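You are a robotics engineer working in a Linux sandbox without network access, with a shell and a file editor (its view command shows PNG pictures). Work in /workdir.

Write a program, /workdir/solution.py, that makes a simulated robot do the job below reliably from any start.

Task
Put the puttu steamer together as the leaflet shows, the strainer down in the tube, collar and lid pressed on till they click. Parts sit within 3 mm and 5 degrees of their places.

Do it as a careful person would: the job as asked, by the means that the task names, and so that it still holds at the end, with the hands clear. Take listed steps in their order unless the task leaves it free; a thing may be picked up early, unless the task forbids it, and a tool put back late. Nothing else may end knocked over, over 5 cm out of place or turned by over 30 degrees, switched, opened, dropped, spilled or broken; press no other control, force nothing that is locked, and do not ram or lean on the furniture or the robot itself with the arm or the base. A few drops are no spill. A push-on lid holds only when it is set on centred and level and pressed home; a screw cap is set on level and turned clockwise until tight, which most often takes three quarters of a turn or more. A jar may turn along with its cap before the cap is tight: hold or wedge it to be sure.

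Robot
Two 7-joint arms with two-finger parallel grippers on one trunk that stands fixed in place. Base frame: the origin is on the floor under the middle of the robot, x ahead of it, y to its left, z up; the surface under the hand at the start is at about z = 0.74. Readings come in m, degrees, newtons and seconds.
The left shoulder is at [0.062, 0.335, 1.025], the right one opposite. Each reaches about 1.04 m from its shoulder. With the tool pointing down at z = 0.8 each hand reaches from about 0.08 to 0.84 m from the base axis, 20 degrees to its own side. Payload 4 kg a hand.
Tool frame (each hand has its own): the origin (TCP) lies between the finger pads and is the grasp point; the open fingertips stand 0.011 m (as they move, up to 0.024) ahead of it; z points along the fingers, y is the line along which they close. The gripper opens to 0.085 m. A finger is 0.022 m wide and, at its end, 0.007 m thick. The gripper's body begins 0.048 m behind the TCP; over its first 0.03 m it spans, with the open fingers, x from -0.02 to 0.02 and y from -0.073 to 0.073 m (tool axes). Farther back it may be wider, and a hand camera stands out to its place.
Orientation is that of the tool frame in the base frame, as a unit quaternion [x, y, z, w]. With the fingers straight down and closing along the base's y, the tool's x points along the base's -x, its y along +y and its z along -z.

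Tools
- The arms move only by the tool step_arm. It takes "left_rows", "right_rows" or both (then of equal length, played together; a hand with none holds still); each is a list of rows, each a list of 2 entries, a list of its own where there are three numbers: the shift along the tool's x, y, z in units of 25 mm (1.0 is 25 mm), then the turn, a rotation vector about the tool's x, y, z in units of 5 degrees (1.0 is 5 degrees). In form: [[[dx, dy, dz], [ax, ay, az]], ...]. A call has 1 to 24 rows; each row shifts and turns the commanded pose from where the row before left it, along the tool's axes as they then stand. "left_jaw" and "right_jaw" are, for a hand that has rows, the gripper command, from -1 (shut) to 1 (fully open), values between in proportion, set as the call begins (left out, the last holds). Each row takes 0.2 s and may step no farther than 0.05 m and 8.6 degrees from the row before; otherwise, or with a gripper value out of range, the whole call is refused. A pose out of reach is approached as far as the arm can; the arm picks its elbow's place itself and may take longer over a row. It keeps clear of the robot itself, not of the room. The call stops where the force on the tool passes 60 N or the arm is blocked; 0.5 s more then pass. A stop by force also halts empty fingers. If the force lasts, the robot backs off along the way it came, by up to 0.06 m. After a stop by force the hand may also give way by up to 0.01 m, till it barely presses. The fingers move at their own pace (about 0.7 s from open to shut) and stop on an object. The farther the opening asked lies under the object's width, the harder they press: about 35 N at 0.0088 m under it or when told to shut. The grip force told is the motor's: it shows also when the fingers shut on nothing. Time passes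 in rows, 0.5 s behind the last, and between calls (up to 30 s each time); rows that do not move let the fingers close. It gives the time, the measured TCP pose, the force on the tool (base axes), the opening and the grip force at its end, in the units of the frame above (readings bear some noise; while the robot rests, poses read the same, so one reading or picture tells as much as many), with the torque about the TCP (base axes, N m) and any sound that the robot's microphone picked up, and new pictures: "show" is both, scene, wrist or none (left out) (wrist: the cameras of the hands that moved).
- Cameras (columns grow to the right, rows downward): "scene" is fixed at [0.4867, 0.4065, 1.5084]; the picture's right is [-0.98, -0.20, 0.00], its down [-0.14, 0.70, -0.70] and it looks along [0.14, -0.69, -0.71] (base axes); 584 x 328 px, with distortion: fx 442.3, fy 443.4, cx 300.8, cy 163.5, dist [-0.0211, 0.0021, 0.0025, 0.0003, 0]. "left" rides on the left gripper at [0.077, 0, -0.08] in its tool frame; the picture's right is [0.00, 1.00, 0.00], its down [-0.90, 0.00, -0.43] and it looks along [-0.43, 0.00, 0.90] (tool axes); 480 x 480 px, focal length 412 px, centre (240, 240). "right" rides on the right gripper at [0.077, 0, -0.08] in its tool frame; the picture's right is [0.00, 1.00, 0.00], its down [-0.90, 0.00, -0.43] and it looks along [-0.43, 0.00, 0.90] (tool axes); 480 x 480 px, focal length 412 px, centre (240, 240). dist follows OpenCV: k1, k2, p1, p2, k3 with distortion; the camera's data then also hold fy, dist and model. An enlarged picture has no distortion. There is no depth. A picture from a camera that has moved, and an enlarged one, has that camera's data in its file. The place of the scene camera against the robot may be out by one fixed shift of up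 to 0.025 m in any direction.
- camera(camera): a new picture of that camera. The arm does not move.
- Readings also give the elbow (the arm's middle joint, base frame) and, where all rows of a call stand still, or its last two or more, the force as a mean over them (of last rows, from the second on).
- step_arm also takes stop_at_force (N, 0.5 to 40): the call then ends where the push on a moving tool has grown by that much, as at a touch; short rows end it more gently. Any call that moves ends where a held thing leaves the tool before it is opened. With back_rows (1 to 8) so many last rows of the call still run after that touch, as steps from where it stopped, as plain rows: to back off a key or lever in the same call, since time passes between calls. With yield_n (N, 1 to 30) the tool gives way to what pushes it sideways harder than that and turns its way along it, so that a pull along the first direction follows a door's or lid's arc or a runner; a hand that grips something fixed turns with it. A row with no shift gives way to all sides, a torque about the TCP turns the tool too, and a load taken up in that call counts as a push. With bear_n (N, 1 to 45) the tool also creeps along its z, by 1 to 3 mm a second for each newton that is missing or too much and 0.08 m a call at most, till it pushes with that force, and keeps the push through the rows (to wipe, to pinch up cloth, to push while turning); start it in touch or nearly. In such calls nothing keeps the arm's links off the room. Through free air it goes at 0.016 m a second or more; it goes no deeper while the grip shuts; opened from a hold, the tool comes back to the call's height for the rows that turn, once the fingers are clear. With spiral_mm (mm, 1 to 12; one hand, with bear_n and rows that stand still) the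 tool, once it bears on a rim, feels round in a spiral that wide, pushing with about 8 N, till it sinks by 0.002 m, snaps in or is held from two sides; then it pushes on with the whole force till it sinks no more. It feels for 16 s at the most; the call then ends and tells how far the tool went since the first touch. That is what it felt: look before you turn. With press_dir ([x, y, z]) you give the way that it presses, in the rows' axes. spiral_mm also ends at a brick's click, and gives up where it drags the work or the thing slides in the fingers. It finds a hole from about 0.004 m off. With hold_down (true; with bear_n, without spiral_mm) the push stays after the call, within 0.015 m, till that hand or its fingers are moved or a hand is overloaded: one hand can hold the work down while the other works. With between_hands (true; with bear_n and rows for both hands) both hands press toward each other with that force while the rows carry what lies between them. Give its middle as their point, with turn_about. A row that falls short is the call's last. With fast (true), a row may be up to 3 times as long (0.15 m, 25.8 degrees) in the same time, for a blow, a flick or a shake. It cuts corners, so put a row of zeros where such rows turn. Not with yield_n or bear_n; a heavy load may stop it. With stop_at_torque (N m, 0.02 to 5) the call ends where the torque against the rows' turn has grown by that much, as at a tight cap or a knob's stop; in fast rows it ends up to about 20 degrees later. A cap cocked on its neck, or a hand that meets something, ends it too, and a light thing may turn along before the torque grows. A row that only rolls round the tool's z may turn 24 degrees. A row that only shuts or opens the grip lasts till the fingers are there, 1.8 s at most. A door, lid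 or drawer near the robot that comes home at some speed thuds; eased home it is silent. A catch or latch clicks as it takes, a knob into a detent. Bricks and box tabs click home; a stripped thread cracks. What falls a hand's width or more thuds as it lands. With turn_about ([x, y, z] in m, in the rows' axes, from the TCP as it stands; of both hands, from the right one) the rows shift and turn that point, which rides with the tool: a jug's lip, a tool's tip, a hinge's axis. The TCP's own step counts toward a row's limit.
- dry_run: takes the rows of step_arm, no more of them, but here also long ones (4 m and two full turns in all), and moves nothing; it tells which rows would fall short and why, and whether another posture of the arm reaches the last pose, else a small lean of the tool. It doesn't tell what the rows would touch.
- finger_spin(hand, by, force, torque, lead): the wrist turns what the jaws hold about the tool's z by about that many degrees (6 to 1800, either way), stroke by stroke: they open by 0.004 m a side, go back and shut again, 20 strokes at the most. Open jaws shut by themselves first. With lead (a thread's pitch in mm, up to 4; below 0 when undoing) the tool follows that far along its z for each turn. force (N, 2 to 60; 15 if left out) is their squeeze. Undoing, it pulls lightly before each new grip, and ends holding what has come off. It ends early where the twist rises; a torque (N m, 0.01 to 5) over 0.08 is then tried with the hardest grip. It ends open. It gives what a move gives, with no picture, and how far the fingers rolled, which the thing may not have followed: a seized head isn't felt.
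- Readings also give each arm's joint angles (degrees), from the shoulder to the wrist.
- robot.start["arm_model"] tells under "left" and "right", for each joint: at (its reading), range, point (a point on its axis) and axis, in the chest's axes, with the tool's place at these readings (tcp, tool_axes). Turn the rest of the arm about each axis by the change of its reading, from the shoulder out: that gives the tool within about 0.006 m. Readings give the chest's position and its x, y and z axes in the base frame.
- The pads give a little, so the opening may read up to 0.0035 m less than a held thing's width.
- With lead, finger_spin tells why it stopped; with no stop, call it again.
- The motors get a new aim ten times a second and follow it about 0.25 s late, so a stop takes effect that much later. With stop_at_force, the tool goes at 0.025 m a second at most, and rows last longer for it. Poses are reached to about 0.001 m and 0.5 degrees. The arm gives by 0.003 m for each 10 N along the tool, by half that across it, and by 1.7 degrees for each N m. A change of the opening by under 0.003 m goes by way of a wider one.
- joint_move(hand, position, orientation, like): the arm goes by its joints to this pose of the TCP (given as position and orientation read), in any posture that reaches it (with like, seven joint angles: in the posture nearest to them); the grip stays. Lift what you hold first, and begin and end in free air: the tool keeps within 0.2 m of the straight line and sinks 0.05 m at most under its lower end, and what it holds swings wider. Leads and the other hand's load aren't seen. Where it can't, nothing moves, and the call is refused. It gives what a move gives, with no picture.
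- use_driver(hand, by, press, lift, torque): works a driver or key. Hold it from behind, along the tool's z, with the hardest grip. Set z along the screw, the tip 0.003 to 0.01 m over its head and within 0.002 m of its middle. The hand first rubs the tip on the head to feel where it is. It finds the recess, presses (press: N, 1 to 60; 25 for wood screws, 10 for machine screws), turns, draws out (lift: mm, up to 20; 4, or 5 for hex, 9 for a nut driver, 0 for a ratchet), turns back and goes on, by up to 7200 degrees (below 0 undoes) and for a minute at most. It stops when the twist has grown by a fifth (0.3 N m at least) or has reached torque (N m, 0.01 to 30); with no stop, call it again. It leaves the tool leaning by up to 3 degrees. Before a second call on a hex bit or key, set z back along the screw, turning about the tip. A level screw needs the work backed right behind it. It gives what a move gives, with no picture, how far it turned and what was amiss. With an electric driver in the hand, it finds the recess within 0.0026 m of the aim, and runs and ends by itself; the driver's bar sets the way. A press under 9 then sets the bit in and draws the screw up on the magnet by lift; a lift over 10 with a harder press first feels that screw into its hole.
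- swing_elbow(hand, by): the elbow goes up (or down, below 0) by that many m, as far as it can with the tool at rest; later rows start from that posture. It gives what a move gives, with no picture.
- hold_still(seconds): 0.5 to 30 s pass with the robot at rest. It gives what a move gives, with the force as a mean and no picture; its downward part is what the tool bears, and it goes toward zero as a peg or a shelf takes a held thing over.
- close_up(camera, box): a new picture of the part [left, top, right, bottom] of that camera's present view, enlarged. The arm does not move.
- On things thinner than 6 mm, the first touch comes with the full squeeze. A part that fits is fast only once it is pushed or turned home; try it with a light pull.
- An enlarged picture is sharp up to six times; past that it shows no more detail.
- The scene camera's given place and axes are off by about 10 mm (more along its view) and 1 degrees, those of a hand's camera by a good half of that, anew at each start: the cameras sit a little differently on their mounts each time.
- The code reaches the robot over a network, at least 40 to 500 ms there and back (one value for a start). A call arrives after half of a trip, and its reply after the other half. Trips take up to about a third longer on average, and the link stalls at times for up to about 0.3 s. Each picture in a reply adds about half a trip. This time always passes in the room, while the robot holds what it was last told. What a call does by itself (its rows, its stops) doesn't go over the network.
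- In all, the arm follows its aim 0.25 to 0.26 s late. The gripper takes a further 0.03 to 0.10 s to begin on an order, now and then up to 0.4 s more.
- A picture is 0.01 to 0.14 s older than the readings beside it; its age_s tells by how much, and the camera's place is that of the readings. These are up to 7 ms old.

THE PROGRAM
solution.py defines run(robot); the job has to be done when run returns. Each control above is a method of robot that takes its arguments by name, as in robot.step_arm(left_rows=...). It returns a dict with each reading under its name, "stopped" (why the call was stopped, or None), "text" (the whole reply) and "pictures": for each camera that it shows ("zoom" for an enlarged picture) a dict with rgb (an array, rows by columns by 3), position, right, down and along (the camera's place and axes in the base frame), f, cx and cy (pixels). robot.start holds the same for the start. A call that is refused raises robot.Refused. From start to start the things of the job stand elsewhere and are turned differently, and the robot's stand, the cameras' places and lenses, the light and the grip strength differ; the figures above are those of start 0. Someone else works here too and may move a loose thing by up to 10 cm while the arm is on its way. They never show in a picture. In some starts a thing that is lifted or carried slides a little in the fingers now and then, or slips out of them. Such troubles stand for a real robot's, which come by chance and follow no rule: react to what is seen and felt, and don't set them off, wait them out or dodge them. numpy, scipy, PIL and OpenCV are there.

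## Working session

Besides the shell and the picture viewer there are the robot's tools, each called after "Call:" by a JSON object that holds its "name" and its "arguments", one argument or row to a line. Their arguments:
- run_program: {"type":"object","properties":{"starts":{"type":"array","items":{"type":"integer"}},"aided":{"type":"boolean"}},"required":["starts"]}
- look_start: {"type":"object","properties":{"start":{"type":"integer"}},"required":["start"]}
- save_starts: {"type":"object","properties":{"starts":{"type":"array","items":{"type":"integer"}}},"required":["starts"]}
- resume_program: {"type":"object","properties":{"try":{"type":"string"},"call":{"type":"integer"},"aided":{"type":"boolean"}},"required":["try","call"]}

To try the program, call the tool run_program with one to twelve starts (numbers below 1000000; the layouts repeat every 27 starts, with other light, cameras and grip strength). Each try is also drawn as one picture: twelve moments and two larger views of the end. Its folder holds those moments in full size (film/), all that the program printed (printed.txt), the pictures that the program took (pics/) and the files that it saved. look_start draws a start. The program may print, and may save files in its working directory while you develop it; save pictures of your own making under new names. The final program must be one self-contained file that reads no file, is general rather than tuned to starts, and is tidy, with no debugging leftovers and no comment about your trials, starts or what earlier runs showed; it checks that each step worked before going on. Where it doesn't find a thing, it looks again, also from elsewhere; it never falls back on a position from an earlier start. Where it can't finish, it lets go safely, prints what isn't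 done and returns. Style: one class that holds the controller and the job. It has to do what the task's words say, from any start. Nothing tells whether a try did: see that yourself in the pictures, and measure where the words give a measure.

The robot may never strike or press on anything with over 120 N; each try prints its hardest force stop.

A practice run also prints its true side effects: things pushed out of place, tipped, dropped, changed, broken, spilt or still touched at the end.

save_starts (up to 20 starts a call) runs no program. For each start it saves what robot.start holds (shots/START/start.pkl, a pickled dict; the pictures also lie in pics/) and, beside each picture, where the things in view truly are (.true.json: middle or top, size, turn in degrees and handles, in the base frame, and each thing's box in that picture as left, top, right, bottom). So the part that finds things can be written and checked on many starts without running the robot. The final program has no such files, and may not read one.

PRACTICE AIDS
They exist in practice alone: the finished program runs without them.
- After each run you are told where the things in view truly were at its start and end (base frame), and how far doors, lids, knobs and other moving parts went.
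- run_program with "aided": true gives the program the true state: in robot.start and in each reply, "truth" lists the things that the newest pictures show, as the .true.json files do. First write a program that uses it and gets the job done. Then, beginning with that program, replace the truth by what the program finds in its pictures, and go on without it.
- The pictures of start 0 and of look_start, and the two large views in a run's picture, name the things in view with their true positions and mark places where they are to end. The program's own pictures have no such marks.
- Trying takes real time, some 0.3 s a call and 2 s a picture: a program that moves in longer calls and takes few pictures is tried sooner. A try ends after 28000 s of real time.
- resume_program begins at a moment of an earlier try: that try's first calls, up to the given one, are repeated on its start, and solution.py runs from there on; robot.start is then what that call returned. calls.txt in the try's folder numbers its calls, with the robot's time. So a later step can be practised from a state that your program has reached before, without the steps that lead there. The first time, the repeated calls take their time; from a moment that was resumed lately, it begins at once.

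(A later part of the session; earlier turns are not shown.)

```bash
cd /workdir && sed -n 330,720p core.py
```

```text
    for _ in range(count):
        _, best, _, spot = cv2.minMaxLoc(score)
        if best > 0.25:
            places.append(to_world @ (*spot, 1) - height * UP)
        cv2.circle(score, spot, int(0.006 / cell), 0, -1)
    return places


def is_steel(found):
    view, (foot, axes) = found["view"], found["pose"]
    radius, height = PARTS[found["name"]]["edges"][0][0][0]
    pixels = project(view, circles([(0.9 * radius, height)], 48)[0] @ axes.T + foot)
    red, _, blue = sample(view["rgb"], pixels).T
    return np.median((red - blue) / (red + 10)) < 0.3


def sightings(view, name, level, near, within, count=4):
    """The fits of the upright part that the picture bears out, the best first."""
    places = ring_places(view, name, level, near, within, count) + [np.r_[near[:2], level]]
    fits = [fit(view, name, (place, LEVEL), off=0.003) for place in places]
    fits = [f for f in fits if f["merits"][0] > 0.55 and f["merits"][1] > 0.4 and f["shown"].min() > 0.45
            and (name == "collar" or is_steel(f))]
    return sorted(fits, key=lambda f: -f["merits"].sum())


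def edge_field(view, name, blur):
    """At each pixel the direction of the edges round it, as a vector of twice their angle, and the pixel's weight."""
    image = view[PARTS[name]["edges"][0][3]]
    gx, gy = cv2.Sobel(image, -1, 1, 0) / 8, cv2.Sobel(image, -1, 0, 1) / 8
    field = np.dstack([gy ** 2 - gx ** 2, -2 * gx * gy]) * (view["free"] / (gx ** 2 + gy ** 2 + 9))[..., None]
    weight = np.maximum(view["free"], np.pad(np.full(np.subtract(image.shape, 8), 0.3), 4))
    return np.dstack([cv2.GaussianBlur(field, (0, 0), blur) * view["free"][..., None], weight]).astype(np.float32)


def wire_frame(name, gap):
    """Rows (point, direction, end that must face the camera) along the part's flanks and rims, seen from its +y."""
    rows = []
    for radius, bottom, top in PARTS[name]["body"]:
        rows += [(x, 0, z, 0, 0, 1, 0) for x in (-radius, radius) for z in np.arange(bottom + gap / 2, top, gap)]
        rows += [(x, y, z, -y, x, 0, end * (y < 0)) for z, end in ((bottom, -1), (top, 1))
                 for x, y, _ in circles([(radius, 0)], int(6.3 * radius / gap) + 1)[0]]
    return (np.array(rows) - (0, 0, height_of(name) / 2, 0, 0, 0, 0)).astype(np.float32)


def wire_match(view, field, name, wire, states):
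    """For each state (middle, yaw, tilt) of the part, the shares of its wire frame on edges and in view."""
    yaw, tilt = states[:, 3:].T
    middle = ((states[:, :3] - view["place"]) @ view["axes"]).astype(np.float32)
    axis = np.column_stack([np.sin(tilt) * np.cos(yaw), np.sin(tilt) * np.sin(yaw), np.cos(tilt)])
    axis = (axis @ view["axes"]).astype(np.float32)
    side = np.cross(axis, middle)
    side /= np.linalg.norm(side, axis=1, keepdims=True).clip(1e-6)
    frame = np.stack([side, np.cross(axis, side), axis], 2)
    points, along = frame @ wire[:, :3].T + middle[..., None], frame @ wire[:, 3:6].T
    rays = points[:, :2] / points[:, 2:].clip(1e-3)
    dx, dy = (along[:, :2] - rays * along[:, 2:]).transpose(1, 0, 2)
    cosine, sine, weight = sample(field, view["centre"] + view["f"] * rays.transpose(0, 2, 1)).transpose(2, 0, 1)
    match = (cosine * (dx ** 2 - dy ** 2) + sine * 2 * dx * dy) / (dx ** 2 + dy ** 2 + 1e-12)
    _, sight_y, sight_z = np.einsum("nij,ni->jn", frame, -middle)[..., None]
    radius, bottom, top = max(PARTS[name]["body"])
    half = height_of(name) / 2
    to_widest = (wire[:, 2].clip(bottom - half, top - half) - wire[:, 2]) / (sight_z + 1e-9)
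    hidden = (to_widest > 1e-4) & (np.hypot(wire[:, 0], wire[:, 1] + to_widest * sight_y) < radius)
    visible = (wire[:, 6] * sight_z >= 0) & ~hidden
    return (np.array([match, weight]) * visible).sum(2) / visible.sum(1)


def best_state(views, name, states):
    """Refines the likeliest of the part's states, coarse to fine; gives the best and its merit."""
    nudges = np.array(list(product((0, -0.01, 0.01), (0, -0.01, 0.01), [0], (0, -0.21, 0.21), [0])))
    for size, keep in ((1, 500), (0.5, 200), (0.25, 40), (0.12, 20), (0.06, 1)):
        fields = [edge_field(view, name, max(4 * size, 0.7)) for view in views]
        wire = wire_frame(name, 0.012 if size > 0.4 else 0.005)
        tries = states[:, None] + size * nudges[:1 if len(states) > 500 else None]
        match, shown = np.hstack([sum(wire_match(view, field, name, wire, batch) for view, field in zip(views, fields))
                                  for batch in np.array_split(tries.reshape(-1, 5), tries.size // 20000 + 1)])
        merits = (match / np.maximum(shown, min(1.5, 0.6 * len(views)))).reshape(len(states), -1)
        best = np.argsort(-merits.max(1))[:keep]
        states = tries[best, merits[best].argmax(1)]
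    return states[0], merits.max()


def pose_of(name, state):
    axes = Rotation.from_euler("ZY", state[3:]).as_matrix()
    return state[:3] - axes[:, 2] * height_of(name) / 2, axes


def stands_out(view):
    """Where the picture is much brighter or more coloured than the counter."""
    bright, dull = cv2.blur(view["rgb"].max(2), (3, 3)), cv2.blur(view["rgb"].min(2), (3, 3))
    return ((bright > 1.8 * np.percentile(bright, 35)) | (bright - dull > 0.25 * (bright + 10))).astype(np.uint8)


def without_strangers(view):
    """The picture without what can't be a part: brass, and wide bright faces such as the leaflet's and the wall's."""
    red, green, blue = cv2.blur(view["rgb"], (3, 3)).transpose(2, 0, 1)
    brass = cv2.morphologyEx((green - blue > 0.2 * (red + 30)).astype(np.uint8), cv2.MORPH_OPEN, np.ones((5, 5)))
    bright = cv2.morphologyEx(stands_out(view), cv2.MORPH_CLOSE, np.ones((15, 15)))
    bright *= cv2.dilate(view["free"], np.ones((9, 9)))
    cores = cv2.distanceTransform(bright, cv2.DIST_L2, 5) > 46
    faces = bright * (cv2.distanceTransform(1 - cores.astype(np.uint8), cv2.DIST_L2, 5) < 85)
    return dict(view, free=view["free"] * (1 - cv2.dilate(brass | faces, np.ones((9, 9)))))


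class SteamerAssembler:
    def __init__(self, robot):
        self.robot = robot
        self.now = robot.start
        model = robot.start["arm_model"]["right"]
        chest, chest_axes = np.array(robot.start["chest position"]), np.array(robot.start["chest axes"])
        self.model_angles, self.limits = np.array(model["at"]), np.array(model["range"], float)
        self.limits[3, 0] = LEAST_ELBOW_BEND
        self.pivots, self.hinges = np.array(model["point"]) @ chest_axes + chest, np.array(model["axis"]) @ chest_axes
        self.model_pose = (np.array(model["tcp"]) @ chest_axes + chest,
                           Rotation.from_matrix((np.array(model["tool_axes"]) @ chest_axes).T).as_matrix())
        self.mount_error = np.zeros(6)
        self.sag = np.zeros(3)
        self.counter = 0.74
        self.wall = self.pivots[1, 1] - 0.165
        self.handle = None
        self.view = None
        self.places = {}
        self.sighted = {}
        self.sighted_before = []
        self.clutter = []
        self.held = None
        self.grip_width = 0
        self.in_hand = None
        self.clicks = 0
        self.done = []

    # ---- moving ----

    def call(self, control, **arguments):
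        """Works a control and takes in its readings, sounds and picture; returns why it was stopped, if it was."""
        try:
            self.now = getattr(self.robot, control)(**arguments)
        except self.robot.Refused as refusal:
            raise Setback(f"{control} was refused: {refusal}") from refusal
        heard = self.now.get("heard", "")
        self.clicks += heard.count("snap") - heard.count("pop")
        self.view = None
        if "right" in self.now["pictures"]:
            self.view = self.make_view(self.now["pictures"]["right"])
            self.sag = self.view["hand"][0] - self.now["right_position"]
        if self.held and self.now["right_width"] < max(self.grip_width - 0.005, self.grip_width / 2):
            self.places[self.held] = np.r_[self.held_pose()[0][:2], self.counter]
            lost, self.held = self.held, None
            raise Setback(f"the {lost} slipped out of the fingers")
        return self.now["stopped"]

    def hand(self):
        """The hand's pose; the camera's place includes the arm's sag, which the plain reading lacks."""
        if self.view:
            return self.view["hand"]
        return self.now["right_position"] + self.sag, Rotation.from_quat(self.now["right_orientation"]).as_matrix()

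    def move(self, *goals, step=0.04, look=True, **options):
        """Goes through the goals on straight lines; returns whether a touch that was asked for ended the move.

        The arm picks its elbow's place itself, so brisk moves go in short calls and the elbow is watched.
        """
        rows = rows_along(straight_path(self.hand(), goals, step)) + [STILL] * (2 if look else 0)
        batch = 8 if step > 0.02 else 24
        for first in range(0, len(rows), batch):
            show = "wrist" if look and first + batch >= len(rows) else "none"
            stopped = self.call("step_arm", right_rows=rows[first:first + batch], show=show, **options)
            if self.now["right_elbow"][1] < self.wall + ELBOW_ROOM - 0.005:
                self.call("swing_elbow", hand="right", by=0.15)
            if stopped and "left the tool" in stopped and not self.held:
                return self.move(*goals, step=step, look=look, **options)
            if stopped and "stop_at_force" not in options:
                raise Setback(f"the arm was {stopped}")
            if stopped:
                return True
        return False

    def shift(self, by, **options):
        position, axes = self.hand()
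        return self.move((position + by, axes), **options)

    def set_fingers(self, opening, look=False):
        self.call("step_arm", right_rows=[STILL] * 3, right_jaw=jaw_for(opening), show="wrist" if look else "none")

    def upward_force(self):
        self.call("hold_still", seconds=2.5)
        return self.now["right_mean force"][2]

    def look(self):
        if not self.view:
            self.call("step_arm", right_rows=[STILL], show="wrist")
        return self.view

    # ---- planning ----

    def forward(self, angles):
        rotation, shift, pivots, hinges = LEVEL, np.zeros(3), np.empty((7, 3)), np.empty((7, 3))
        for i, angle in enumerate(np.radians(angles - self.model_angles)):
            pivots[i], hinges[i] = rotation @ self.pivots[i] + shift, rotation @ self.hinges[i]
            rotation = rotation @ turn(self.hinges[i] * angle)
            shift = pivots[i] - rotation @ self.pivots[i]
        return rotation @ self.model_pose[0] + shift, rotation @ self.model_pose[1], pivots, hinges

    def rehearse(self, poses, angles):
        """Follows the poses as the arm would; gives the least angle left to a joint's limit, or 0 if it fails.

        The arm has to keep off the wall and the robot's own neck; little room at the end counts like a near limit.
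        """
        spare, last_room, angles, forearms = np.inf, -np.inf, np.array(angles, float), []
        at_first = abs(angles[:, None] - self.limits)
        for position, axes in poses:
            for _ in range(10):
                p, a, pivots, hinges = self.forward(angles)
                error = np.r_[position - p, 0.3 * cv2.Rodrigues(axes @ a.T)[0].ravel()]
                if error @ error < 1e-6:
                    break
                jacobian = np.r_[np.cross(hinges, p - pivots).T, 0.3 * hinges.T]
                damped = jacobian @ jacobian.T + 1e-4 * np.eye(6)
                angles = angles + np.degrees(jacobian.T @ np.linalg.solve(damped, error))
            else:
                return 0
            forearm = np.linspace(pivots[3], pivots[5], 7)
            off_wall, off_neck = forearm[:, 1] - self.wall, np.hypot(*forearm[:, :2].T)
            room = min(off_wall[0] - ELBOW_ROOM, off_wall[-1] - 0.075, off_neck.min() - 0.09, off_neck[-1] - 0.16)
            if room < min(last_room, 0):
                return 0
            last_room = room - 0.002
            forearms.append(forearm[3:])
            left = (angles[:, None] - self.limits) * (1, -1)
            spare = left[left < at_first - 4].min(initial=spare)
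        free = room > 0 and distances(np.vstack(forearms), self.obstacles(without=self.held)).min() > 0.07
        return min(spare, 3 + 300 * room) if free else 0

    def obstacles(self, without=None):
        """Upright cylinders (x, y, radius, bottom, top) that cover the things on the counter."""
        things = [c for name, foot in self.places.items() if name != without for c in cylinders(name, foot)]
        for out, height in zip(np.linspace(0.08, 0.172, 10), np.linspace(0.071, 0.092, 10)):
            x, y, z = self.places["pot"] + self.handle * out + height * UP
            things.append((x, y, 0.012, z - 0.013, z + 0.008))
        return np.array(things + self.clutter)

    def clearance(self, pose, balls, things):
        """The least gap from the balls, which ride with the hand in that pose, to the things, the wall or the counter.

        The counter's height is known best, so a gap to it counts fourfold.
        """
        centres, radii = pose[0] + balls[:, :3] @ pose[1].T, balls[:, 3]
        gaps = np.minimum(distances(centres, things), centres[:, 1] - self.wall) - radii
        return min(gaps.min(), 4 * (centres[:, 2] - radii - self.counter).min())

    def route(self, goal, opening):
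        """Waypoints to the goal that keep the arm, the hand and its load clear of everything, or None."""
        start, things, balls = self.hand(), self.obstacles(without=self.held), hand_balls(opening)
        if self.held:
            balls = np.r_[balls, part_balls(self.held, self.in_hand)]
        ends = [(pose[0], self.clearance(pose, balls, things) - 0.002) for pose in (start, goal)]
        if ends[1][1] < -0.007:
            return None

        def is_free(pose, gap):
            gaps_at_ends = [least for end, least in ends if np.linalg.norm(pose[0] - end) < 0.13]
            return self.clearance(pose, balls, things) > min([gap] + gaps_at_ends)

        for gap, waypoints in ways_between(start, goal):
            if (all(is_free(pose, gap) for pose in straight_path(start, waypoints, 0.015))
                    and self.rehearse(straight_path(start, waypoints, 0.05), self.now["right_joint angles"]) > 3):
                return waypoints
        return None

    def travel(self, goal, opening=None):
        """Goes to the goal round all obstacles and sets the fingers on the way."""
        widest = max(self.now["right_width"], opening or 0)
        waypoints = self.route(goal, widest)
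        if waypoints is None:
            self.go_to_middle()
            waypoints = self.route(goal, widest)
        if waypoints is None:
            raise Setback("the arm has no free way")
        self.move(*waypoints, **({} if opening is None else {"right_jaw": jaw_for(opening)}))
        miss = seen_from(goal, self.hand())
        if np.linalg.norm(miss[0]) > 0.015 or tilt_of(miss[1]) > 4:
            raise Setback("the arm fell short")

    def go_to_middle(self):
        """Brings the arm to its easy posture, above everything."""
        position, axes = self.hand()
        goals = [(MIDDLE, hand_axes(heading, 15)) for heading in (0, 40, -40)]
        goals.append((np.r_[position[:2], MIDDLE[2]], axes))
        for _ in range(2):
            for goal in goals:
                waypoints = self.route(goal, self.now["right_width"])
                if waypoints:
                    self.move(*waypoints, look=False)
                    return self.take_easy_posture()
            self.call("swing_elbow", hand="right", by=0.15)
        raise Setback("the arm has no free way")

    def take_easy_posture(self):
        orientation = Rotation.from_matrix(MIDDLE_POSE[1]).as_quat().tolist()
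        self.call("joint_move", hand="right", position=MIDDLE.tolist(), orientation=orientation, like=EASY_POSTURE)

    def ease(self, poses):
        """The least spare angle, up to 15 degrees, with which the arm gets from its easy posture through the poses."""
        return min(self.rehearse(straight_path(MIDDLE_POSE, poses, 0.08), EASY_POSTURE), 15)

    def seat_of(self, name):
        return self.places["pot"] + PARTS[name]["seat"] * UP

    def mouth_of(self, name):
        base = PARTS[name]["on"]
        return self.seat_of(base) + height_of(base) * UP

    def stand_off(self, name, axes):
        """Where the held part's foot waits so that the camera sees the whole mouth past it."""
        camera = grasp_pose(name, 0.06 * UP, axes)[0] + axes @ CAMERA_PLACE
        ray = axes @ CAMERA_AXES @ (0, -0.3, 1)
        return self.mouth_of(name) + 0.06 * UP - camera + ray * camera[2] / ray[2]

    def best_heading(self, lean, way_for):
        """The heading at the pot that is easiest on the arm for the poses that way_for(axes) gives, and its ease."""
        outward = self.places["pot"] - self.pivots[1]
        best, palm, things = (-np.inf, 0), hand_balls(FULL_OPENING)[:6], self.obstacles()
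        for heading in np.degrees(np.arctan2(outward[1], outward[0])) + np.array([0, -25, 25, -50, 50, -75, 75]):
            way = way_for(hand_axes(heading, lean))
            if best[0] < 15 and all(self.clearance(pose, palm, things) > 0.005 for pose in way):
                best = max(best, (self.ease(way), heading), key=lambda option: option[0])
        return best

    def pose_at_pot(self, least_lean, pose_for):
        """The easiest pose that pose_for(axes) gives, with no more lean than the arm needs to reach it."""
        for lean in range(least_lean, least_lean + 31, 10):
            ease, heading = self.best_heading(lean, lambda axes: [pose_for(axes)])
            if ease > 5:
                break
        return pose_for(hand_axes(heading, lean))

    def easiest(self, options):
        """Of the options (merit, poses, choice), the choice that is best once the arm's ease counts too, or None."""
        best = (-np.inf, None)
        for merit, way, choice in sorted(options, key=lambda option: -option[0]):
            ease = self.ease(way) if merit + 30 > best[0] else 0
            if ease > 3 and merit + 2 * ease > best[0]:
                best = (merit + 2 * ease, choice)
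        return best[1]

    def safest_grasp(self, name, pose, opening, grasps):
        """Of the grasps (merit, hand's pose, way back), the pose and way that leave most room, or None."""
        things, balls, options = self.obstacles(without=name), hand_balls(opening), []
        for merit, grasp, back in grasps:
            way = [(grasp[0] + out * back, grasp[1]) for out in np.linspace(0.085, 0, 10)]
            gap = min(self.clearance(at, balls, things) for at in way)
            if gap > 0.001:
                load = part_balls(name, seen_from(grasp, pose))
                *load_gaps, at_rest = (self.clearance(at, load, things) for at in way)
                if min(load_gaps) > min(at_rest, 0) - 0.003:
                    merit = merit + 1500 * min(gap, 0.02) + 500 * min(load_gaps + [0.01])
                    options.append((merit, [way[0], grasp], (grasp, back)))
        return self.easiest(options)

    def plan(self, name):
        """The hand's axes and way back for taking the part and its heading for setting the part in, or None."""
        part, foot, grasps, set_headings = PARTS[name], self.places[name], [], {}

        def way_in(axes):
            feet = self.stand_off(name, axes), self.mouth_of(name), self.seat_of(name)
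            return [grasp_pose(name, place, axes) for place in feet]

        for lean in range(0, part["leans"] + 1, 5):
            set_ease, set_headings[lean] = self.best_heading(lean, way_in)
            grasps += [(2 * set_ease - 20 * abs(lean - 10) / part["leans"] - 0.04 * abs(heading) - 0.1 * slant,
                        grasp_pose(name, foot, hand_axes(heading, lean)), -hand_axes(heading, slant)[:, 2])
                       for heading in range(-135, 136, 15) for slant in {0, lean, lean + 20} if set_ease > 3]
        if not grasps:
            raise Setback("the steamer is out of reach")
        choice = self.safest_grasp(name, (foot, LEVEL), part["opening"], grasps)
        if choice is None:
            return None
        (_, axes), back = choice
        return axes, back, set_headings[round(lean_of(axes))]

    def plan_lift(self, name, pose, opening):
        """The hand's pose and way back for taking the part from any side so that it can then be stood upright."""
        (width, heights, slant), axis, grasps = PARTS[name]["across"], pose[1][:, 2], []
        headings = (np.degrees(np.arctan2(axis[1], axis[0])) + np.arange(0, 360, 15)) % 360 - 180
        for height, heading, lean in product(heights, headings[abs(headings) < 150], range(-45, 61, 5)):
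            axes, point = hand_axes(heading, lean), pose[0] + height * axis
            grasp = pinch_pose(np.r_[point[:2], max(point[2] - 0.011, self.counter + 0.003)], axes, width)
            (position, turned), balls = seen_from(pose, grasp), hand_balls(opening)[:6]
            palm_gaps = distances(balls[:, :3] @ turned.T + position, np.array(cylinders(name, 0 * UP))) - balls[:, 3]
            skew = abs(axes[:, 1] @ axis)
            if skew < slant and palm_gaps.min() > 0.003:
```

```bash
cd /workdir && sed -n 720,1060p core.py
```

```text
            if skew < slant and palm_gaps.min() > 0.003:
                tilt_left = min(tilt_of(hand_axes(0, other) @ turned.T) for other in range(-45, 61, 5))
                stands = tilt_left < PARTS[name]["settles"]
                merit = 25 * stands - 0.3 * tilt_left - 100 * skew ** 2 - 0.04 * abs(heading)
                for roll in (0, -0.35, 0.35):
                    rolled = point + turn(roll * axis) @ (grasp[0] - point), turn(roll * axis) @ axes
                    grasps += [(merit + back[2] - 30 * abs(roll), rolled, back) for back in (UP, -rolled[1][:, 2])]
        return self.safest_grasp(name, pose, opening, grasps)

    def plan_drag(self, name, pose):
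        """The hand's pose with the shut fingertips just over the part, and the way to draw it into the open."""
        things, balls, drags = self.obstacles(without=name), hand_balls(0), []
        middle, top = pose[0] + pose[1][:, 2] * height_of(name) / 2, part_balls(name, pose)[:, 2].max()
        pulls = circles([(1, 0)], 16)[0]
        ends = np.r_[middle[:2], self.counter + 0.075] + 0.07 * pulls
        room = np.minimum(distances(ends, things), ends[:, 1] - self.wall)
        within = part_balls(name, (pose[0], pose[1] * (0.7, 0.7, 1)))
        spots = np.unique(within[:, :2].round(2), axis=0)
        for spot, heading, lean in product(spots, range(-135, 136, 15), range(0, 61, 15)):
            low, high = (touch_pose(np.r_[spot, z], hand_axes(heading, lean), 0)
                         for z in (self.counter + 0.01, top + 0.005))
            if all(self.clearance(at, balls, things) > 0.001 for at in (low, high)):
                merit = -500 * np.linalg.norm(spot - middle[:2]) - 0.04 * abs(heading)
                drags += [(merit + 500 * room[i], high, pulls[i]) for i in np.argsort(-room)[:8:2]]
        return self.safest_grasp(name, pose, 0, drags)

    def plan_landing(self, upright):
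        """The hand's pose that has the held part on a free spot: upright, or else lying and handy to take again."""
        name, things = self.held, self.obstacles(without=self.held)
        load, balls = part_balls(name, self.in_hand)[:, :3], hand_balls(FULL_OPENING)
        xs, ys = np.arange(0.40, 0.61, 0.05), np.arange(self.wall + 0.14, 0.08, 0.05)
        spots = np.array(list(product(xs, ys, [self.counter + 0.02])))
        room = distances(spots, things, 0.14)
        tilt, tolerance = (0, PARTS[name]["settles"]) if upright else (PARTS[name]["rests"][0][0], 6)
        misses = {lean: abs(tilt_of(hand_axes(0, lean) @ self.in_hand[1]) - tilt) for lean in range(-90, 91, 5)}
        leans = [lean for lean, miss in misses.items() if miss < tolerance]
        options = []
        for lean, i, heading in product(leans, np.argsort(-room)[:15], range(-120, 121, 15)):
            axes = hand_axes(heading, lean)
            points, (x, y, _) = load @ axes.T, axes @ self.in_hand[1][:, 2]
            pose = np.r_[spots[i, :2] - points.mean(0)[:2], self.counter - points[:, 2].min()], axes
            next_grasp = [] if upright else [(pose[0] + 0.01 * UP, hand_axes(np.degrees(np.arctan2(-y, -x)), 50))]
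            gap = min(self.clearance(at, balls, things) for at in [pose] + next_grasp)
            if gap > 0.01 and distances(points + pose[0], things).min() > 0.015:
                merit = 500 * min(gap, 0.04) + 200 * room[i] - misses[lean] - 0.15 * abs(heading)
                options.append((merit, [(pose[0] + 0.1 * UP, axes), pose] + next_grasp, pose))
        return self.easiest(options)

    # ---- seeing ----

    def make_view(self, picture):
        rgb = picture["rgb"].astype(np.float32)
        brightness = rgb.sum(2)
        neutral = np.median(rgb[brightness <= np.median(brightness)], 0).clip(1)
        rgb *= neutral.mean() / neutral
        axes = Rotation.from_matrix(np.column_stack([picture[key] for key in ("right", "down", "along")])).as_matrix()
        tool_axes = axes @ CAMERA_AXES.T
        view = dict(told=(np.array(picture["position"]), axes), f=picture["f"], rgb=rgb,
                    centre=np.array([picture["cx"], picture["cy"]]) - 0.5,
                    hand=(picture["position"] - tool_axes @ CAMERA_PLACE, tool_axes),
                    grey=cv2.GaussianBlur(16 * np.sqrt(rgb.mean(2)), (0, 0), 0.7),
                    red=cv2.GaussianBlur(rgb[..., 0] - rgb[..., 1:].max(2), (0, 0), 0.7),
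                    free=np.pad(np.ones(np.subtract(brightness.shape, 8), np.uint8), 4))
        self.correct(view)
        half, tip = self.now["right_width"] / 2, fingertip(self.now["right_width"]) + 0.002
        finger = np.array([(0.013, half - 0.002, tip), (0.013, half + 0.010, tip), (0.013, half - 0.002, -0.05),
                           (0.020, half + 0.030, -0.03), (0.020, half + 0.030, -0.05)])
        for side in (-1, 1):
            blank_out(view, np.r_[finger * (1, side, 1), finger * (-1, side, 1)] @ tool_axes.T + view["hand"][0])
        return view

    def correct(self, view):
        place, axes = view["told"]
        view["place"], view["axes"] = place + axes @ self.mount_error[:3], axes @ turn(self.mount_error[3:])

    def level_of(self, name):
        return self.seat_of(name)[2] if name in self.done else self.counter

    def best_group(self, views, name):
        """The sightings of the part, one a view, that agree best on a place."""
        level, groups = self.level_of(name), []
        seen = [sightings(view, name, level, view["place"] + 0.4 * view["axes"][:, 2], 0.32) for view in views]
        for seed in sum(seen, []):
            near = [[f for f in fits if np.linalg.norm(f["pose"][0] - seed["pose"][0]) < 0.025] for fits in seen]
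            groups.append([fits[0] for fits in near if fits])
        return max(groups, key=lambda group: sum(f["merits"].sum() - 1 for f in group), default=[])

    def calibrate(self):
        """Fits the camera's mounting error and the counter's height to all sightings; returns the parts' places."""
        groups = list(self.sighted.values()) + self.sighted_before
        start = np.r_[np.zeros(6), 0.74, np.ravel([np.mean([f["pose"][0][:2] for f in group], 0) for group in groups])]
        prior = 20 / np.r_[[0.005] * 3, [0.008] * 3, 0.001, [1.0] * 2 * len(groups)] ** 2
        x = np.r_[self.mount_error, self.counter, start[7:]]
        for softness in (8, 4, 2, 1, 1, 0.7, 0.7):
            matrix, vector = np.diag(prior), prior * (start - x)
            for i, group in enumerate(groups):
                foot = np.r_[x[7 + 2 * i:9 + 2 * i], x[6]]
                for found in group:
                    view = found["view"]
                    self.correct(view)
                    distance, change, points = misfit(view, found["traced"], (foot, LEVEL))
                    jacobian = np.zeros((len(distance), len(x)))
                    jacobian[:, :3] = -change @ view["axes"]
                    jacobian[:, 3:6] = -np.cross(points - view["place"], change) @ view["axes"]
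                    jacobian[:, 6], jacobian[:, 7 + 2 * i:9 + 2 * i] = change[:, 2], change[:, :2]
                    weighted = jacobian.T / (1 + (distance / softness) ** 2)
                    matrix, vector = matrix + weighted @ jacobian, vector + weighted @ distance
            x += np.linalg.solve(matrix, vector)
            self.mount_error, self.counter = x[:6].copy(), x[6]
        self.correct(self.view)
        return {name: np.r_[x[7 + 2 * i:9 + 2 * i], x[6]] for i, name in enumerate(self.sighted)}

    def find_handle(self, views):
        """The direction of the pot's handle, from its two long edges."""
        angle = np.radians(np.arange(0, 360, 0.5))
        way = np.column_stack([np.cos(angle), np.sin(angle), 0 * angle])[:, None]
        out, height = np.linspace((0.085, 0.072), (0.172, 0.092), 24).T
        spine = self.places["pot"] + way * out[:, None] + np.outer(height, UP)
        score = 0
        for view in views:
            for side in (-0.01, 0.01):
                pixels = project(view, spine + side * np.cross(UP, way))
                normals = (pixels[:, -1:] - pixels[:, :1])[..., ::-1] * (1, -1)
                normals /= np.linalg.norm(normals, axis=2, keepdims=True)
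                score += (edge_merit(view["grey"], pixels, normals, 0) * (sample(view["free"], pixels) > 0)).mean(1)
        return way[np.argmax(score), 0]

    def find_wall(self, views):
        """The y of the bright wall that ends the dark counter on the right."""
        ys = np.arange(-0.35, -0.75, -0.002)
        x, y = np.meshgrid(np.arange(0.35, 0.8, 0.005), ys)
        strips = []
        for view in views:
            pixels = project(view, np.dstack([x, y, np.full_like(x, self.counter)]))
            strips.append(np.ma.array(sample(view["grey"], pixels), mask=sample(view["free"], pixels) == 0))
        profile = np.ma.median(np.ma.hstack(strips), 1).filled(np.inf)
        return ys[np.argmax(np.r_[profile[:-1] > 1.25 * np.median(profile[:30]), True])] + 0.012

    def get_ready(self):
        """Takes the left hand out of the way and turns the right one round, away from the wall."""
        left = np.array(self.now["left_position"]), Rotation.from_quat(self.now["left_orientation"]).as_matrix()
        if left[0][1] < 0.3:
            self.call("step_arm", left_rows=rows_along(straight_path(left, [(LEFT_REST, left[1])], 0.04)))
        way, inward = -np.sign(self.now["right_joint angles"][6]), MIDDLE - (0.04, 0, 0.02)
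        heading = heading_of(self.hand()[1])
        self.move((inward, hand_axes(heading + 25 * way, 0)), (inward, hand_axes(heading + 100 * way, 0)),
                  MIDDLE_POSE, look=False)
        self.take_easy_posture()

    def survey(self):
        """Finds all parts, the handle and the wall, and calibrates the camera on the way."""
        views = []
        for lookouts in (LOOKOUTS, MORE_LOOKOUTS):
            for position, heading, lean in lookouts:
                self.move((np.array(position), hand_axes(heading, lean)))
                views.append(self.look())
            for _ in range(2):
                groups = {name: self.best_group(views, name) for name in PARTS}
                self.sighted = {name: group for name, group in groups.items() if group}
                if self.sighted:
                    self.places = self.calibrate()
                for view in views:
                    self.correct(view)
            if min(map(len, groups.values())) > 1:
                break
        if "pot" not in self.places:
            raise Setback("the pot was not found")
        self.handle, self.wall = self.find_handle(views), self.find_wall(views)

    def blank_things(self, view, name, above):
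        """The picture without what the load and the other things, as far as they rise over that level, hide."""
        view = dict(view)
        if self.held:
            blank_part(view, self.held, self.held_pose())
        for x, y, radius, bottom, top in self.obstacles(without=name)[:-len(self.clutter) or None]:
            points = circles([(radius, max(bottom, above)), (radius, top)], 16).reshape(-1, 3) + (x, y, 0)
            if top > above + 0.01 and ((points - view["place"]) @ view["axes"][:, 2]).min() > 0.01:
                blank_out(view, points)
        return view

    def clear_view(self, name):
        return self.blank_things(self.look(), name, self.level_of(name) + height_of(name))

    def put_at(self, name, place):
        """Notes the part's place; what is already put together moves as one."""
        stack = ["pot"] + self.done
        for other in stack if name in stack else [name]:
            self.places[other] = np.r_[place[:2], self.level_of(other)]

    def locate(self, name):
        """Updates the part's place from the present picture; returns how far off it was, or infinity if unseen."""
        guess = self.places[name]
        seen = sightings(self.clear_view(name), name, self.level_of(name), guess, 0.13)
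        seen = [f for f in seen if np.linalg.norm((f["pose"][0] - guess)[:2]) < 0.003] or seen
        if not seen:
            return np.inf
        found = seen[0]
        if name not in ["pot"] + self.done:
            stayed = np.linalg.norm((found["pose"][0] - guess)[:2]) < 0.006
            self.sighted[name] = (self.sighted.get(name, []) if stayed else []) + [found]
            self.calibrate()
            found = fit(found["view"], name, found["pose"])
        self.put_at(name, found["pose"][0])
        return np.linalg.norm((self.places[name] - guess)[:2])

    def track(self, name):
        """Like locate, but a part whose place is hidden from here is taken to have stayed."""
        off = self.locate(name)
        if off == np.inf and fit(self.clear_view(name), name, (self.places[name], LEVEL))["shown"].min() < 0.5:
            return 0
        return off

    def look_around(self, name):
        """Goes from lookout to lookout and yields the pictures so far."""
        hanging = np.linalg.norm(self.in_hand[0]) if self.held else 0
        tops = [foot[2] + height_of(other) for other, foot in self.places.items() if other != self.held]
        lowest = max(tops) + hanging + 0.06
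        views = []
        for (x, y, z), heading, lean in LOOKOUTS + MORE_LOOKOUTS:
            goal = (np.array([x, y, max(z, lowest)]), hand_axes(heading, lean))
            if self.route(goal, FULL_OPENING):
                self.travel(goal, None if self.held else FULL_OPENING)
                views.append(self.clear_view(name))
                yield views

    def search_steamer(self, name):
        """Looks for the steamer, by that part of it, till two lookouts agree on its place."""
        for views in self.look_around(name):
            group = self.best_group(views, name)
            if len(group) > 1:
                self.put_at(name, np.mean([f["pose"][0] for f in group], 0))
                self.handle = self.find_handle(views)
                return
        raise Setback(f"the {name} was not found")

    def state_on_counter(self, views, name):
        """The part's state (middle, yaw, tilt); the whole counter is combed unless it is seen to stand."""
        group = self.best_group(views, name)
        places = np.reshape([f["pose"][0][:2] for f in group], (-1, 2))
        if (cdist(places, places) < 0.008).sum() <= len(places):
            places = np.array(list(product(np.arange(0.18, 0.98, 0.01), np.arange(self.wall, 0.25, 0.01))))
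        rests = [(0, height_of(name) / 2)] + PARTS[name]["rests"]
        states = [(x, y, self.counter + height, yaw, np.radians(tilt)) for tilt, height in rests
                  for yaw in np.radians(range(0, 360 if tilt % 180 else 1, 12)) for x, y in places]
        state, merit = best_state([without_strangers(view) for view in views], name, np.array(states))
        if merit < 0.27:
            raise Setback(f"the {name} was not found")
        return state

    def find_clutter(self, views):
        """Thin upright cylinders over all else on the counter: the space that stands out in nearly all views.

        From above, a wide thing seems as high as it is wide; so that it doesn't bar the hand, it counts as low.
        """
        xs, ys, zs = np.arange(0.3, 0.95, 0.01), np.arange(self.wall + 0.02, 0.3, 0.01), np.arange(0.005, 0.1, 0.01)
        points = np.stack(np.meshgrid(xs, ys, self.counter + zs, indexing="ij"), 3)
        seen, filled = 0, 0
        for view in views:
            pixels, rays = project(view, points), points - view["place"]
            ground = view["place"] + rays * (self.counter - view["place"][2]) / rays[..., 2:]
            free = sample(view["free"], pixels) * (ground[..., 1] > self.wall) * (ground[..., 0] > 0.3)
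            seen, filled = seen + free, filled + free * sample(stands_out(view), pixels)
        solid = (filled > 1) & (filled >= 0.75 * seen)
        heights = (solid * (np.cumsum(~solid, 2) < 4) * (zs + 0.005)).max(2)
        inward = cv2.distanceTransform((heights > 0).astype(np.uint8), cv2.DIST_C, 3)
        wide = cv2.dilate(inward, np.ones((9, 9))) > 3
        heights = np.where(wide, np.minimum(heights, 0.015 * inward.clip(max=3)), heights)
        tops = self.counter + heights - 0.004
        return [(xs[i], ys[j], 0.001, self.counter, tops[i, j]) for i, j in np.argwhere(heights)]

    def search_counter(self, name):
        """Looks for the part from all lookouts and maps what stands round it; returns its state."""
        self.go_to_middle()
        views = max(self.look_around(name), key=len, default=[])
        views = [self.blank_things(view, name, self.counter) for view in views]
        state = self.state_on_counter(views, name)
        for view in views:
            blank_part(view, name, pose_of(name, state))
        self.clutter = self.find_clutter(views)
        return state

    def held_pose(self):
        position, axes = self.hand()
        return position + axes @ self.in_hand[0], axes @ self.in_hand[1]

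    def hold_at(self, pose):
        self.in_hand = seen_from(self.hand(), pose)

    def check_hold(self):
        """Measures anew how the held part sits in the fingers.

        Rings within its outline mimic a lower or tilted part, so fits that keep it high and straight win.
        """
        view, (foot, axes), part = self.look(), self.held_pose(), PARTS[self.held]
        grip, hinge = foot + axes[:, 2] * (part["tips"] + 0.005), self.hand()[1][:, 1]
        swings = [(0, 1e-4)] + [(swing, 0.05) for swing in (0, -0.1, 0.1) if part["swings"]]
        best = (-np.inf, (foot, axes))
        for slide, (swing, tilt) in product((0, 0.006, -0.006, 0.012), swings):
            guess = grip + turn(hinge * swing) @ (foot - grip) - slide * UP, turn(hinge * swing) @ axes
            found = fit(view, self.held, guess, rise=0.005, tilt=tilt)
            risen, tipped = found["pose"][0][2] - foot[2], tilt_of(axes.T @ found["pose"][1])
            worth = found["merits"].sum() + 25 * min(risen, 0) - 0.03 * tipped
            if found["merits"][0] > 0.55 and worth > best[0]:
                best = (worth, found["pose"])
            if all(found["merits"] > (0.75, 0.4)) and abs(risen) < 0.002 and tipped < 3:
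                break
        self.hold_at(best[1])

    def inspect(self, name):
        """How far the part's top is from its place on the steamer, and its tilt; None if it is not seen there."""
        if name == "strainer":
            self.locate("tube")
        view, seat, mouth = self.look(), self.seat_of(name), self.mouth_of(name)
        if name == "strainer":
            fits = [fit(view, name, (seat, LEVEL), rise=1e-4, tilt=0.05)]
            fits = [f for f in fits if f["merits"][1] > 0.55]
        else:
            guesses = [seat] + [place for level, within in ((seat[2], 0.12), (mouth[2], 0.03))
                                for place in ring_places(view, name, level, seat, within, 2)]
            fits = [fit(view, name, (guess, LEVEL), off=0.006, rise=0.005, tilt=0.1) for guess in guesses]
            fits = [f for f in fits if f["merits"][0] > 0.55 and f["merits"][1] > 0.4]
        if not fits:
            return None
        foot, axes = max(fits, key=lambda f: f["merits"].sum())["pose"]
        self.places[name] = foot + (axes[:, 2] - UP) * height_of(name)
        if name != "strainer" and foot[2] < seat[2] + 0.005 and tilt_of(axes) < 4:
            self.put_at("pot", foot)
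        return self.places[name] - self.seat_of(name), 0 if name == "strainer" else tilt_of(axes)

    # ---- the job ----

    def hand_pose_for(self, foot, heading=None):
        """The hand's pose that has the held part upright with its foot there."""
        axes, axis = self.hand()[1], self.held_pose()[1][:, 2]
        axes = turn(np.cross(axis, UP)) @ axes
        if heading is not None:
            axes = turn(np.radians(heading - heading_of(axes)) * UP) @ axes
        return foot - axes @ self.in_hand[0], axes

    def reach_for(self, name, axes, back):
        """Brings the open fingers round the part, looking on the way; returns whether it stayed where it was."""
```

```bash
cd /workdir && sed -n 1060,1360p core.py
```

```text
        """Brings the open fingers round the part, looking on the way; returns whether it stayed where it was."""
        part = PARTS[name]
        near = 0.008 + (height_of(name) - part["tips"]) * back[2] + 0.6 * part["width"] * np.hypot(*back[:2])
        self.travel(grasp_pose(name, self.places[name] + 0.085 * back, axes), part["opening"])
        off = self.track(name)
        if off == np.inf:
            del self.places[name]
            return False
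        for out in (near + 0.004, near, near):
            goal = grasp_pose(name, self.places[name] + out * back, axes)
            way = goal[0] - self.hand()[0]
            if off < 0.008 and abs(way @ axes[:, 1]) + 0.2 * np.linalg.norm(way) > 0.002:
                self.move(goal)
                off = self.track(name)
        if off > 0.008:
            return False
        touched = self.move(grasp_pose(name, self.places[name], axes), step=0.004, stop_at_force=4)
        if touched or 0.005 < self.locate(name) < np.inf:
            self.shift(0.05 * back)
            return False
        return True

    def grip(self, name, pose, width, tolerance=0.004):
        """Shuts the fingers on the part, which has that pose and width; returns whether they hold it."""
        opening = self.now["right_width"]
        self.set_fingers(0)
        if abs(self.now["right_width"] - width) > tolerance:
            self.set_fingers(opening)
            return False
        self.held, self.grip_width = name, self.now["right_width"]
        self.hold_at(pose)
        if name in self.sighted:
            self.sighted_before.append(self.sighted.pop(name))
        return True

    def travel_to_part(self, name, pose, goal, opening):
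        """Goes to the goal and keeps clear of the part, which lies in that pose, too."""
        clutter = self.clutter
        self.clutter = clutter + [(x, y, 0, self.counter, z) for x, y, z, _ in part_balls(name, pose)]
        self.travel(goal, opening)
        self.clutter = clutter

    def drag_out(self, name, pose):
        """Draws a part that the fingers can't get round into the open, pressing lightly on its top."""
        choice = self.plan_drag(name, pose)
        if choice is None:
            raise Setback(f"there is no safe way to take the {name}")
        (position, axes), pull = choice
        self.travel_to_part(name, pose, (position + 0.085 * pull, axes), 0)
        self.places.pop(name, None)
        if not self.move((position, axes), step=0.005, stop_at_force=3):
            self.move(touch_pose(np.r_[(position + axes[:, 2] * fingertip(0))[:2], self.counter + 0.01], axes, 0),
                      step=0.003, stop_at_force=2)
        self.shift(0.085 * pull, step=0.004, look=False, bear_n=LIGHT_PUSH, press_dir=(axes.T @ -UP).tolist())
        self.shift(0.07 * UP, step=0.01)

    def stand_in_open(self, name, state):
        """Takes the fallen or hemmed-in part from the counter and puts it down upright on a free spot."""
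        width = PARTS[name]["across"][0]
        opening = min(width + 0.024, FULL_OPENING)
        for _ in range(3):
            pose = pose_of(name, state)
            choice = self.plan_lift(name, pose, opening)
            if choice is None:
                return self.drag_out(name, pose)
            grasp, back = choice
            self.travel_to_part(name, pose, (grasp[0] + 0.085 * back, grasp[1]), opening)
            closer, merit = best_state([self.blank_things(self.look(), name, self.counter + 0.04)], name, state[None])
            off, state = closer[:3] - state[:3], closer
            if merit < 0.18 or np.linalg.norm(off) < 0.006:
                break
        if merit < 0.18:
            raise Setback(f"the {name} does not lie where it was seen")
        way = [(grasp[0] + off + out * back, grasp[1]) for out in (0.06, 0)]
        touched = self.move(*way, step=0.005, stop_at_force=3)
        gripped = not touched and self.grip(name, pose_of(name, state), width, tolerance=0.7 * width)
        self.shift(0.07 * back, step=0.01)
        if not gripped:
            raise Setback(f"the {name} could not be gripped")
        self.put_down()

    def take(self, name):
        """Picks the part up from the counter; returns the heading for setting it in."""
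        for _ in range(6):
            if name not in self.places:
                state = self.search_counter(name)
                if state[4]:
                    self.stand_in_open(name, state)
                    continue
                self.put_at(name, state)
            plan = self.plan(name)
            if plan is None:
                self.stand_in_open(name, np.r_[self.places[name] + height_of(name) / 2 * UP, 0, 0])
                continue
            axes, back, set_heading = plan
            if self.reach_for(name, axes, back):
                gripped = self.grip(name, (self.places[name], LEVEL), PARTS[name]["width"])
                self.shift(0.05 * back, step=0.015)
                if gripped:
                    self.check_hold()
                    return set_heading
                del self.places[name]
        raise Setback(f"the {name} could not be taken")

    def find_mouth(self, name, heading):
        """Carries the part to where the camera sees the mouth that it goes into, and measures both."""
        base = PARTS[name]["on"]
        for _ in range(4):
            axes = self.hand_pose_for(0, heading)[1]
            self.travel(self.hand_pose_for(self.stand_off(name, axes), heading))
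            self.check_hold()
            off = self.locate(base)
            if off < 0.015:
                return
            if off == np.inf:
                self.search_steamer(base)
        raise Setback(f"the {base} is not to be seen")

    def centre_over(self, point):
        """Brings the held part's foot over the point; corrections are halved, as part of each miss is chance."""
        self.move(self.hand_pose_for(point + 0.015 * UP), step=0.02)
        self.check_hold()
        for share in (0.7, 0.5, 0.5):
            foot = self.held_pose()[0]
            self.move(self.hand_pose_for(np.r_[(foot + share * (point - foot))[:2], point[2] + 0.004]), step=0.01)
            self.check_hold()
            if np.linalg.norm((self.held_pose()[0] - point)[:2]) < 0.001:
                break

    def lower_in(self, name):
        """Lowers the held part and, once it has entered, pushes it on; returns how far short of its seat it ends."""
        mouth, seat, clicks = self.mouth_of(name), self.seat_of(name), PARTS[name]["clicks"]
        touched = self.shift((seat[2] - 0.008 - self.held_pose()[0][2]) * UP, step=0.003, stop_at_force=3)
        self.check_hold()
        level = self.held_pose()[0][2]
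        if not touched:
            return np.inf
        if level < mouth[2] - 0.0025 and (self.clicks < 1 if clicks else level > seat[2] + 0.003):
            self.shift(-0.024 * UP, step=0.0011, stop_at_force=14 if clicks else 9)
            self.check_hold()
        return self.held_pose()[0][2] - seat[2]

    def set_in(self, name, heading):
        """Brings the held part onto its seat; if it catches on the rim, tries again, later a little to the side."""
        self.clicks = 0
        for side in [0, 0] + [0.0016 * turn(angle * UP)[0] for angle in np.radians([0, 180, 60, 240, 120, 300])]:
            self.find_mouth(name, heading)
            mouth = self.mouth_of(name)
            self.centre_over(mouth + side)
            if -0.009 < self.lower_in(name) < 0.007 or PARTS[name]["clicks"] and self.clicks > 0:
                self.let_go(room=min(0.012, 0.4 * self.grip_width))
                return
            self.shift((mouth[2] + 0.015 - self.held_pose()[0][2]) * UP, step=0.01)
        raise Setback(f"the {name} does not go in")

    def let_go(self, room=0.012):
        """Opens the fingers by that much and lifts them off the part."""
        top, self.held = part_balls(self.held, self.held_pose())[:, 2].max(), None
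        self.set_fingers(self.grip_width + room)
        self.shift((max(top - self.hand()[0][2], 0) + 0.045) * UP, step=0.015)

    def put_down(self):
        """Stands the held part on the counter; one that can't be turned upright is laid down for a better grasp."""
        if not self.held:
            return
        name, standing = self.held, self.plan_landing(upright=True)
        landing = standing or self.plan_landing(upright=False)
        if landing is None:
            raise Setback(f"there is no room to put the {name} down")
        self.travel((landing[0] + 0.04 * UP, landing[1]))
        self.move((landing[0] - 0.004 * UP, landing[1]), step=0.003, stop_at_force=2)
        self.places.pop(name, None)
        if standing:
            self.put_at(name, self.held_pose()[0])
        self.let_go(room=0.03)
        self.go_to_middle()

    def hover(self, name, foot):
        """Brings the open fingers above the part whose foot is there, on the steamer; returns the hand's axes."""
        above = self.pose_at_pot(10, lambda axes: grasp_pose(name, foot + 0.06 * UP, axes))
        self.travel(above, PARTS[name]["opening"])
        return above[1]

    def grip_on_steamer(self, name):
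        foot = self.places[name]
        touched = self.move(grasp_pose(name, foot, self.hover(name, foot)), step=0.004, stop_at_force=4)
        if touched or not self.grip(name, (foot, LEVEL), PARTS[name]["width"]):
            self.shift(0.05 * UP, step=0.015)
            raise Setback(f"the {name} could not be gripped on the steamer")

    def press_on(self, name, *forces):
        """Presses on the part's top with the fingertips, with one steady force after the other."""
        top, span = np.r_[self.seat_of(name)[:2], self.places[name][2] + height_of(name)], PARTS[name]["span"]
        above, axes = self.pose_at_pot(5, lambda axes: touch_pose(top + 0.035 * UP, axes, span))
        self.travel((above, axes), span)
        self.move(touch_pose(top + 0.004 * UP, axes, span), step=0.004, look=False, stop_at_force=3)
        for force in forces:
            self.call("step_arm", right_rows=[STILL] * 12, bear_n=force, press_dir=(axes.T @ -UP).tolist())
        self.shift(0.045 * UP, step=0.015, look=False)

    def holds_fast(self, name):
        """Tries the part with a light pull: a fast one lifts what carries it, or clicks when it is set back."""
        unloaded = self.upward_force()
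        self.grip_on_steamer(name)
        self.shift(0.004 * UP, step=0.001, look=False)
        weight = unloaded - self.upward_force()
        self.clicks = 0
        self.shift(-0.009 * UP, step=0.001, stop_at_force=2)
        self.let_go()
        return weight > 1.2 or self.clicks > 0

    def make_fast(self, name):
        """Checks that the part sits in its place and has clicked if it should; presses on it till it has."""
        clicks = PARTS[name]["clicks"]
        for presses, force in enumerate([20, 26, 32, 0] if clicks else [8, 0]):
            seen = self.inspect(name)
            if seen is None:
                raise Setback(f"the {name} is not seen on the steamer")
            aside, above, tilt = np.linalg.norm(seen[0][:2]), seen[0][2], seen[1]
            if aside < 0.006 and above < 0.003 and tilt < 4:
                if not clicks or self.clicks > 0 or presses and self.holds_fast(name):
                    return
            if not force or aside > 0.008:
                break
            self.press_on(name, LIGHT_PUSH, force, LIGHT_PUSH)
            self.hover(name, self.seat_of(name))
        if not (clicks and self.holds_fast(name)):
            self.grip_on_steamer(name)
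            self.shift((self.mouth_of(name)[2] + 0.02 - self.places[name][2]) * UP, step=0.005)
        raise Setback(f"the {name} is not home")

    def is_on_steamer(self, name):
        """After a setback, frees the hand and tells whether the part has ended up on the steamer."""
        if self.held:
            self.put_down()
            return False
        self.hover(name, self.seat_of(name))
        if self.inspect(name):
            return True
        self.places.pop(name, None)
        return False

    def put_in_place(self, name):
        for attempt in range(ATTEMPTS):
            try:
                if attempt == 0 or not self.is_on_steamer(name):
                    self.set_in(name, self.take(name))
                self.make_fast(name)
                self.done.append(name)
                self.clutter = []
                self.put_at(name, self.places["tube" if name == "strainer" else name])
                return
            except Setback as setback:
                print(setback)
        raise Setback(f"giving up on the {name}")

    def settle(self):
        """A jolt can pop a part loose in its seat; under a light push on the lid it clicks in again."""
        for _ in range(3):
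            self.clicks = 0
            self.press_on("lid", LIGHT_PUSH, LIGHT_PUSH + 1)
            if self.clicks >= 0:
                return
        raise Setback("the collar or the lid keeps popping loose")

    def let_down(self):
        """Lowers what the hand still holds till it touches something, and lets go."""
        if self.held:
            self.shift((self.counter - self.hand()[0][2]) * UP, step=0.005, stop_at_force=2)
            self.let_go()

    def withdraw(self):
        if self.places:
            self.travel((MIDDLE + 0.08 * UP, MIDDLE_POSE[1]))

    def assemble(self):
        try:
            self.get_ready()
            self.survey()
            for name in STEPS:
                self.put_in_place(name)
            self.settle()
        except Setback as setback:
            print(setback)
        for last_step in (self.put_down, self.let_down, self.withdraw):
            try:
                last_step()
            except Setback as setback:
                print(setback)
        if self.done != STEPS:
            print("not done:", ", ".join(STEPS[len(self.done):]))


def run(robot):
    SteamerAssembler(robot).assemble()
```

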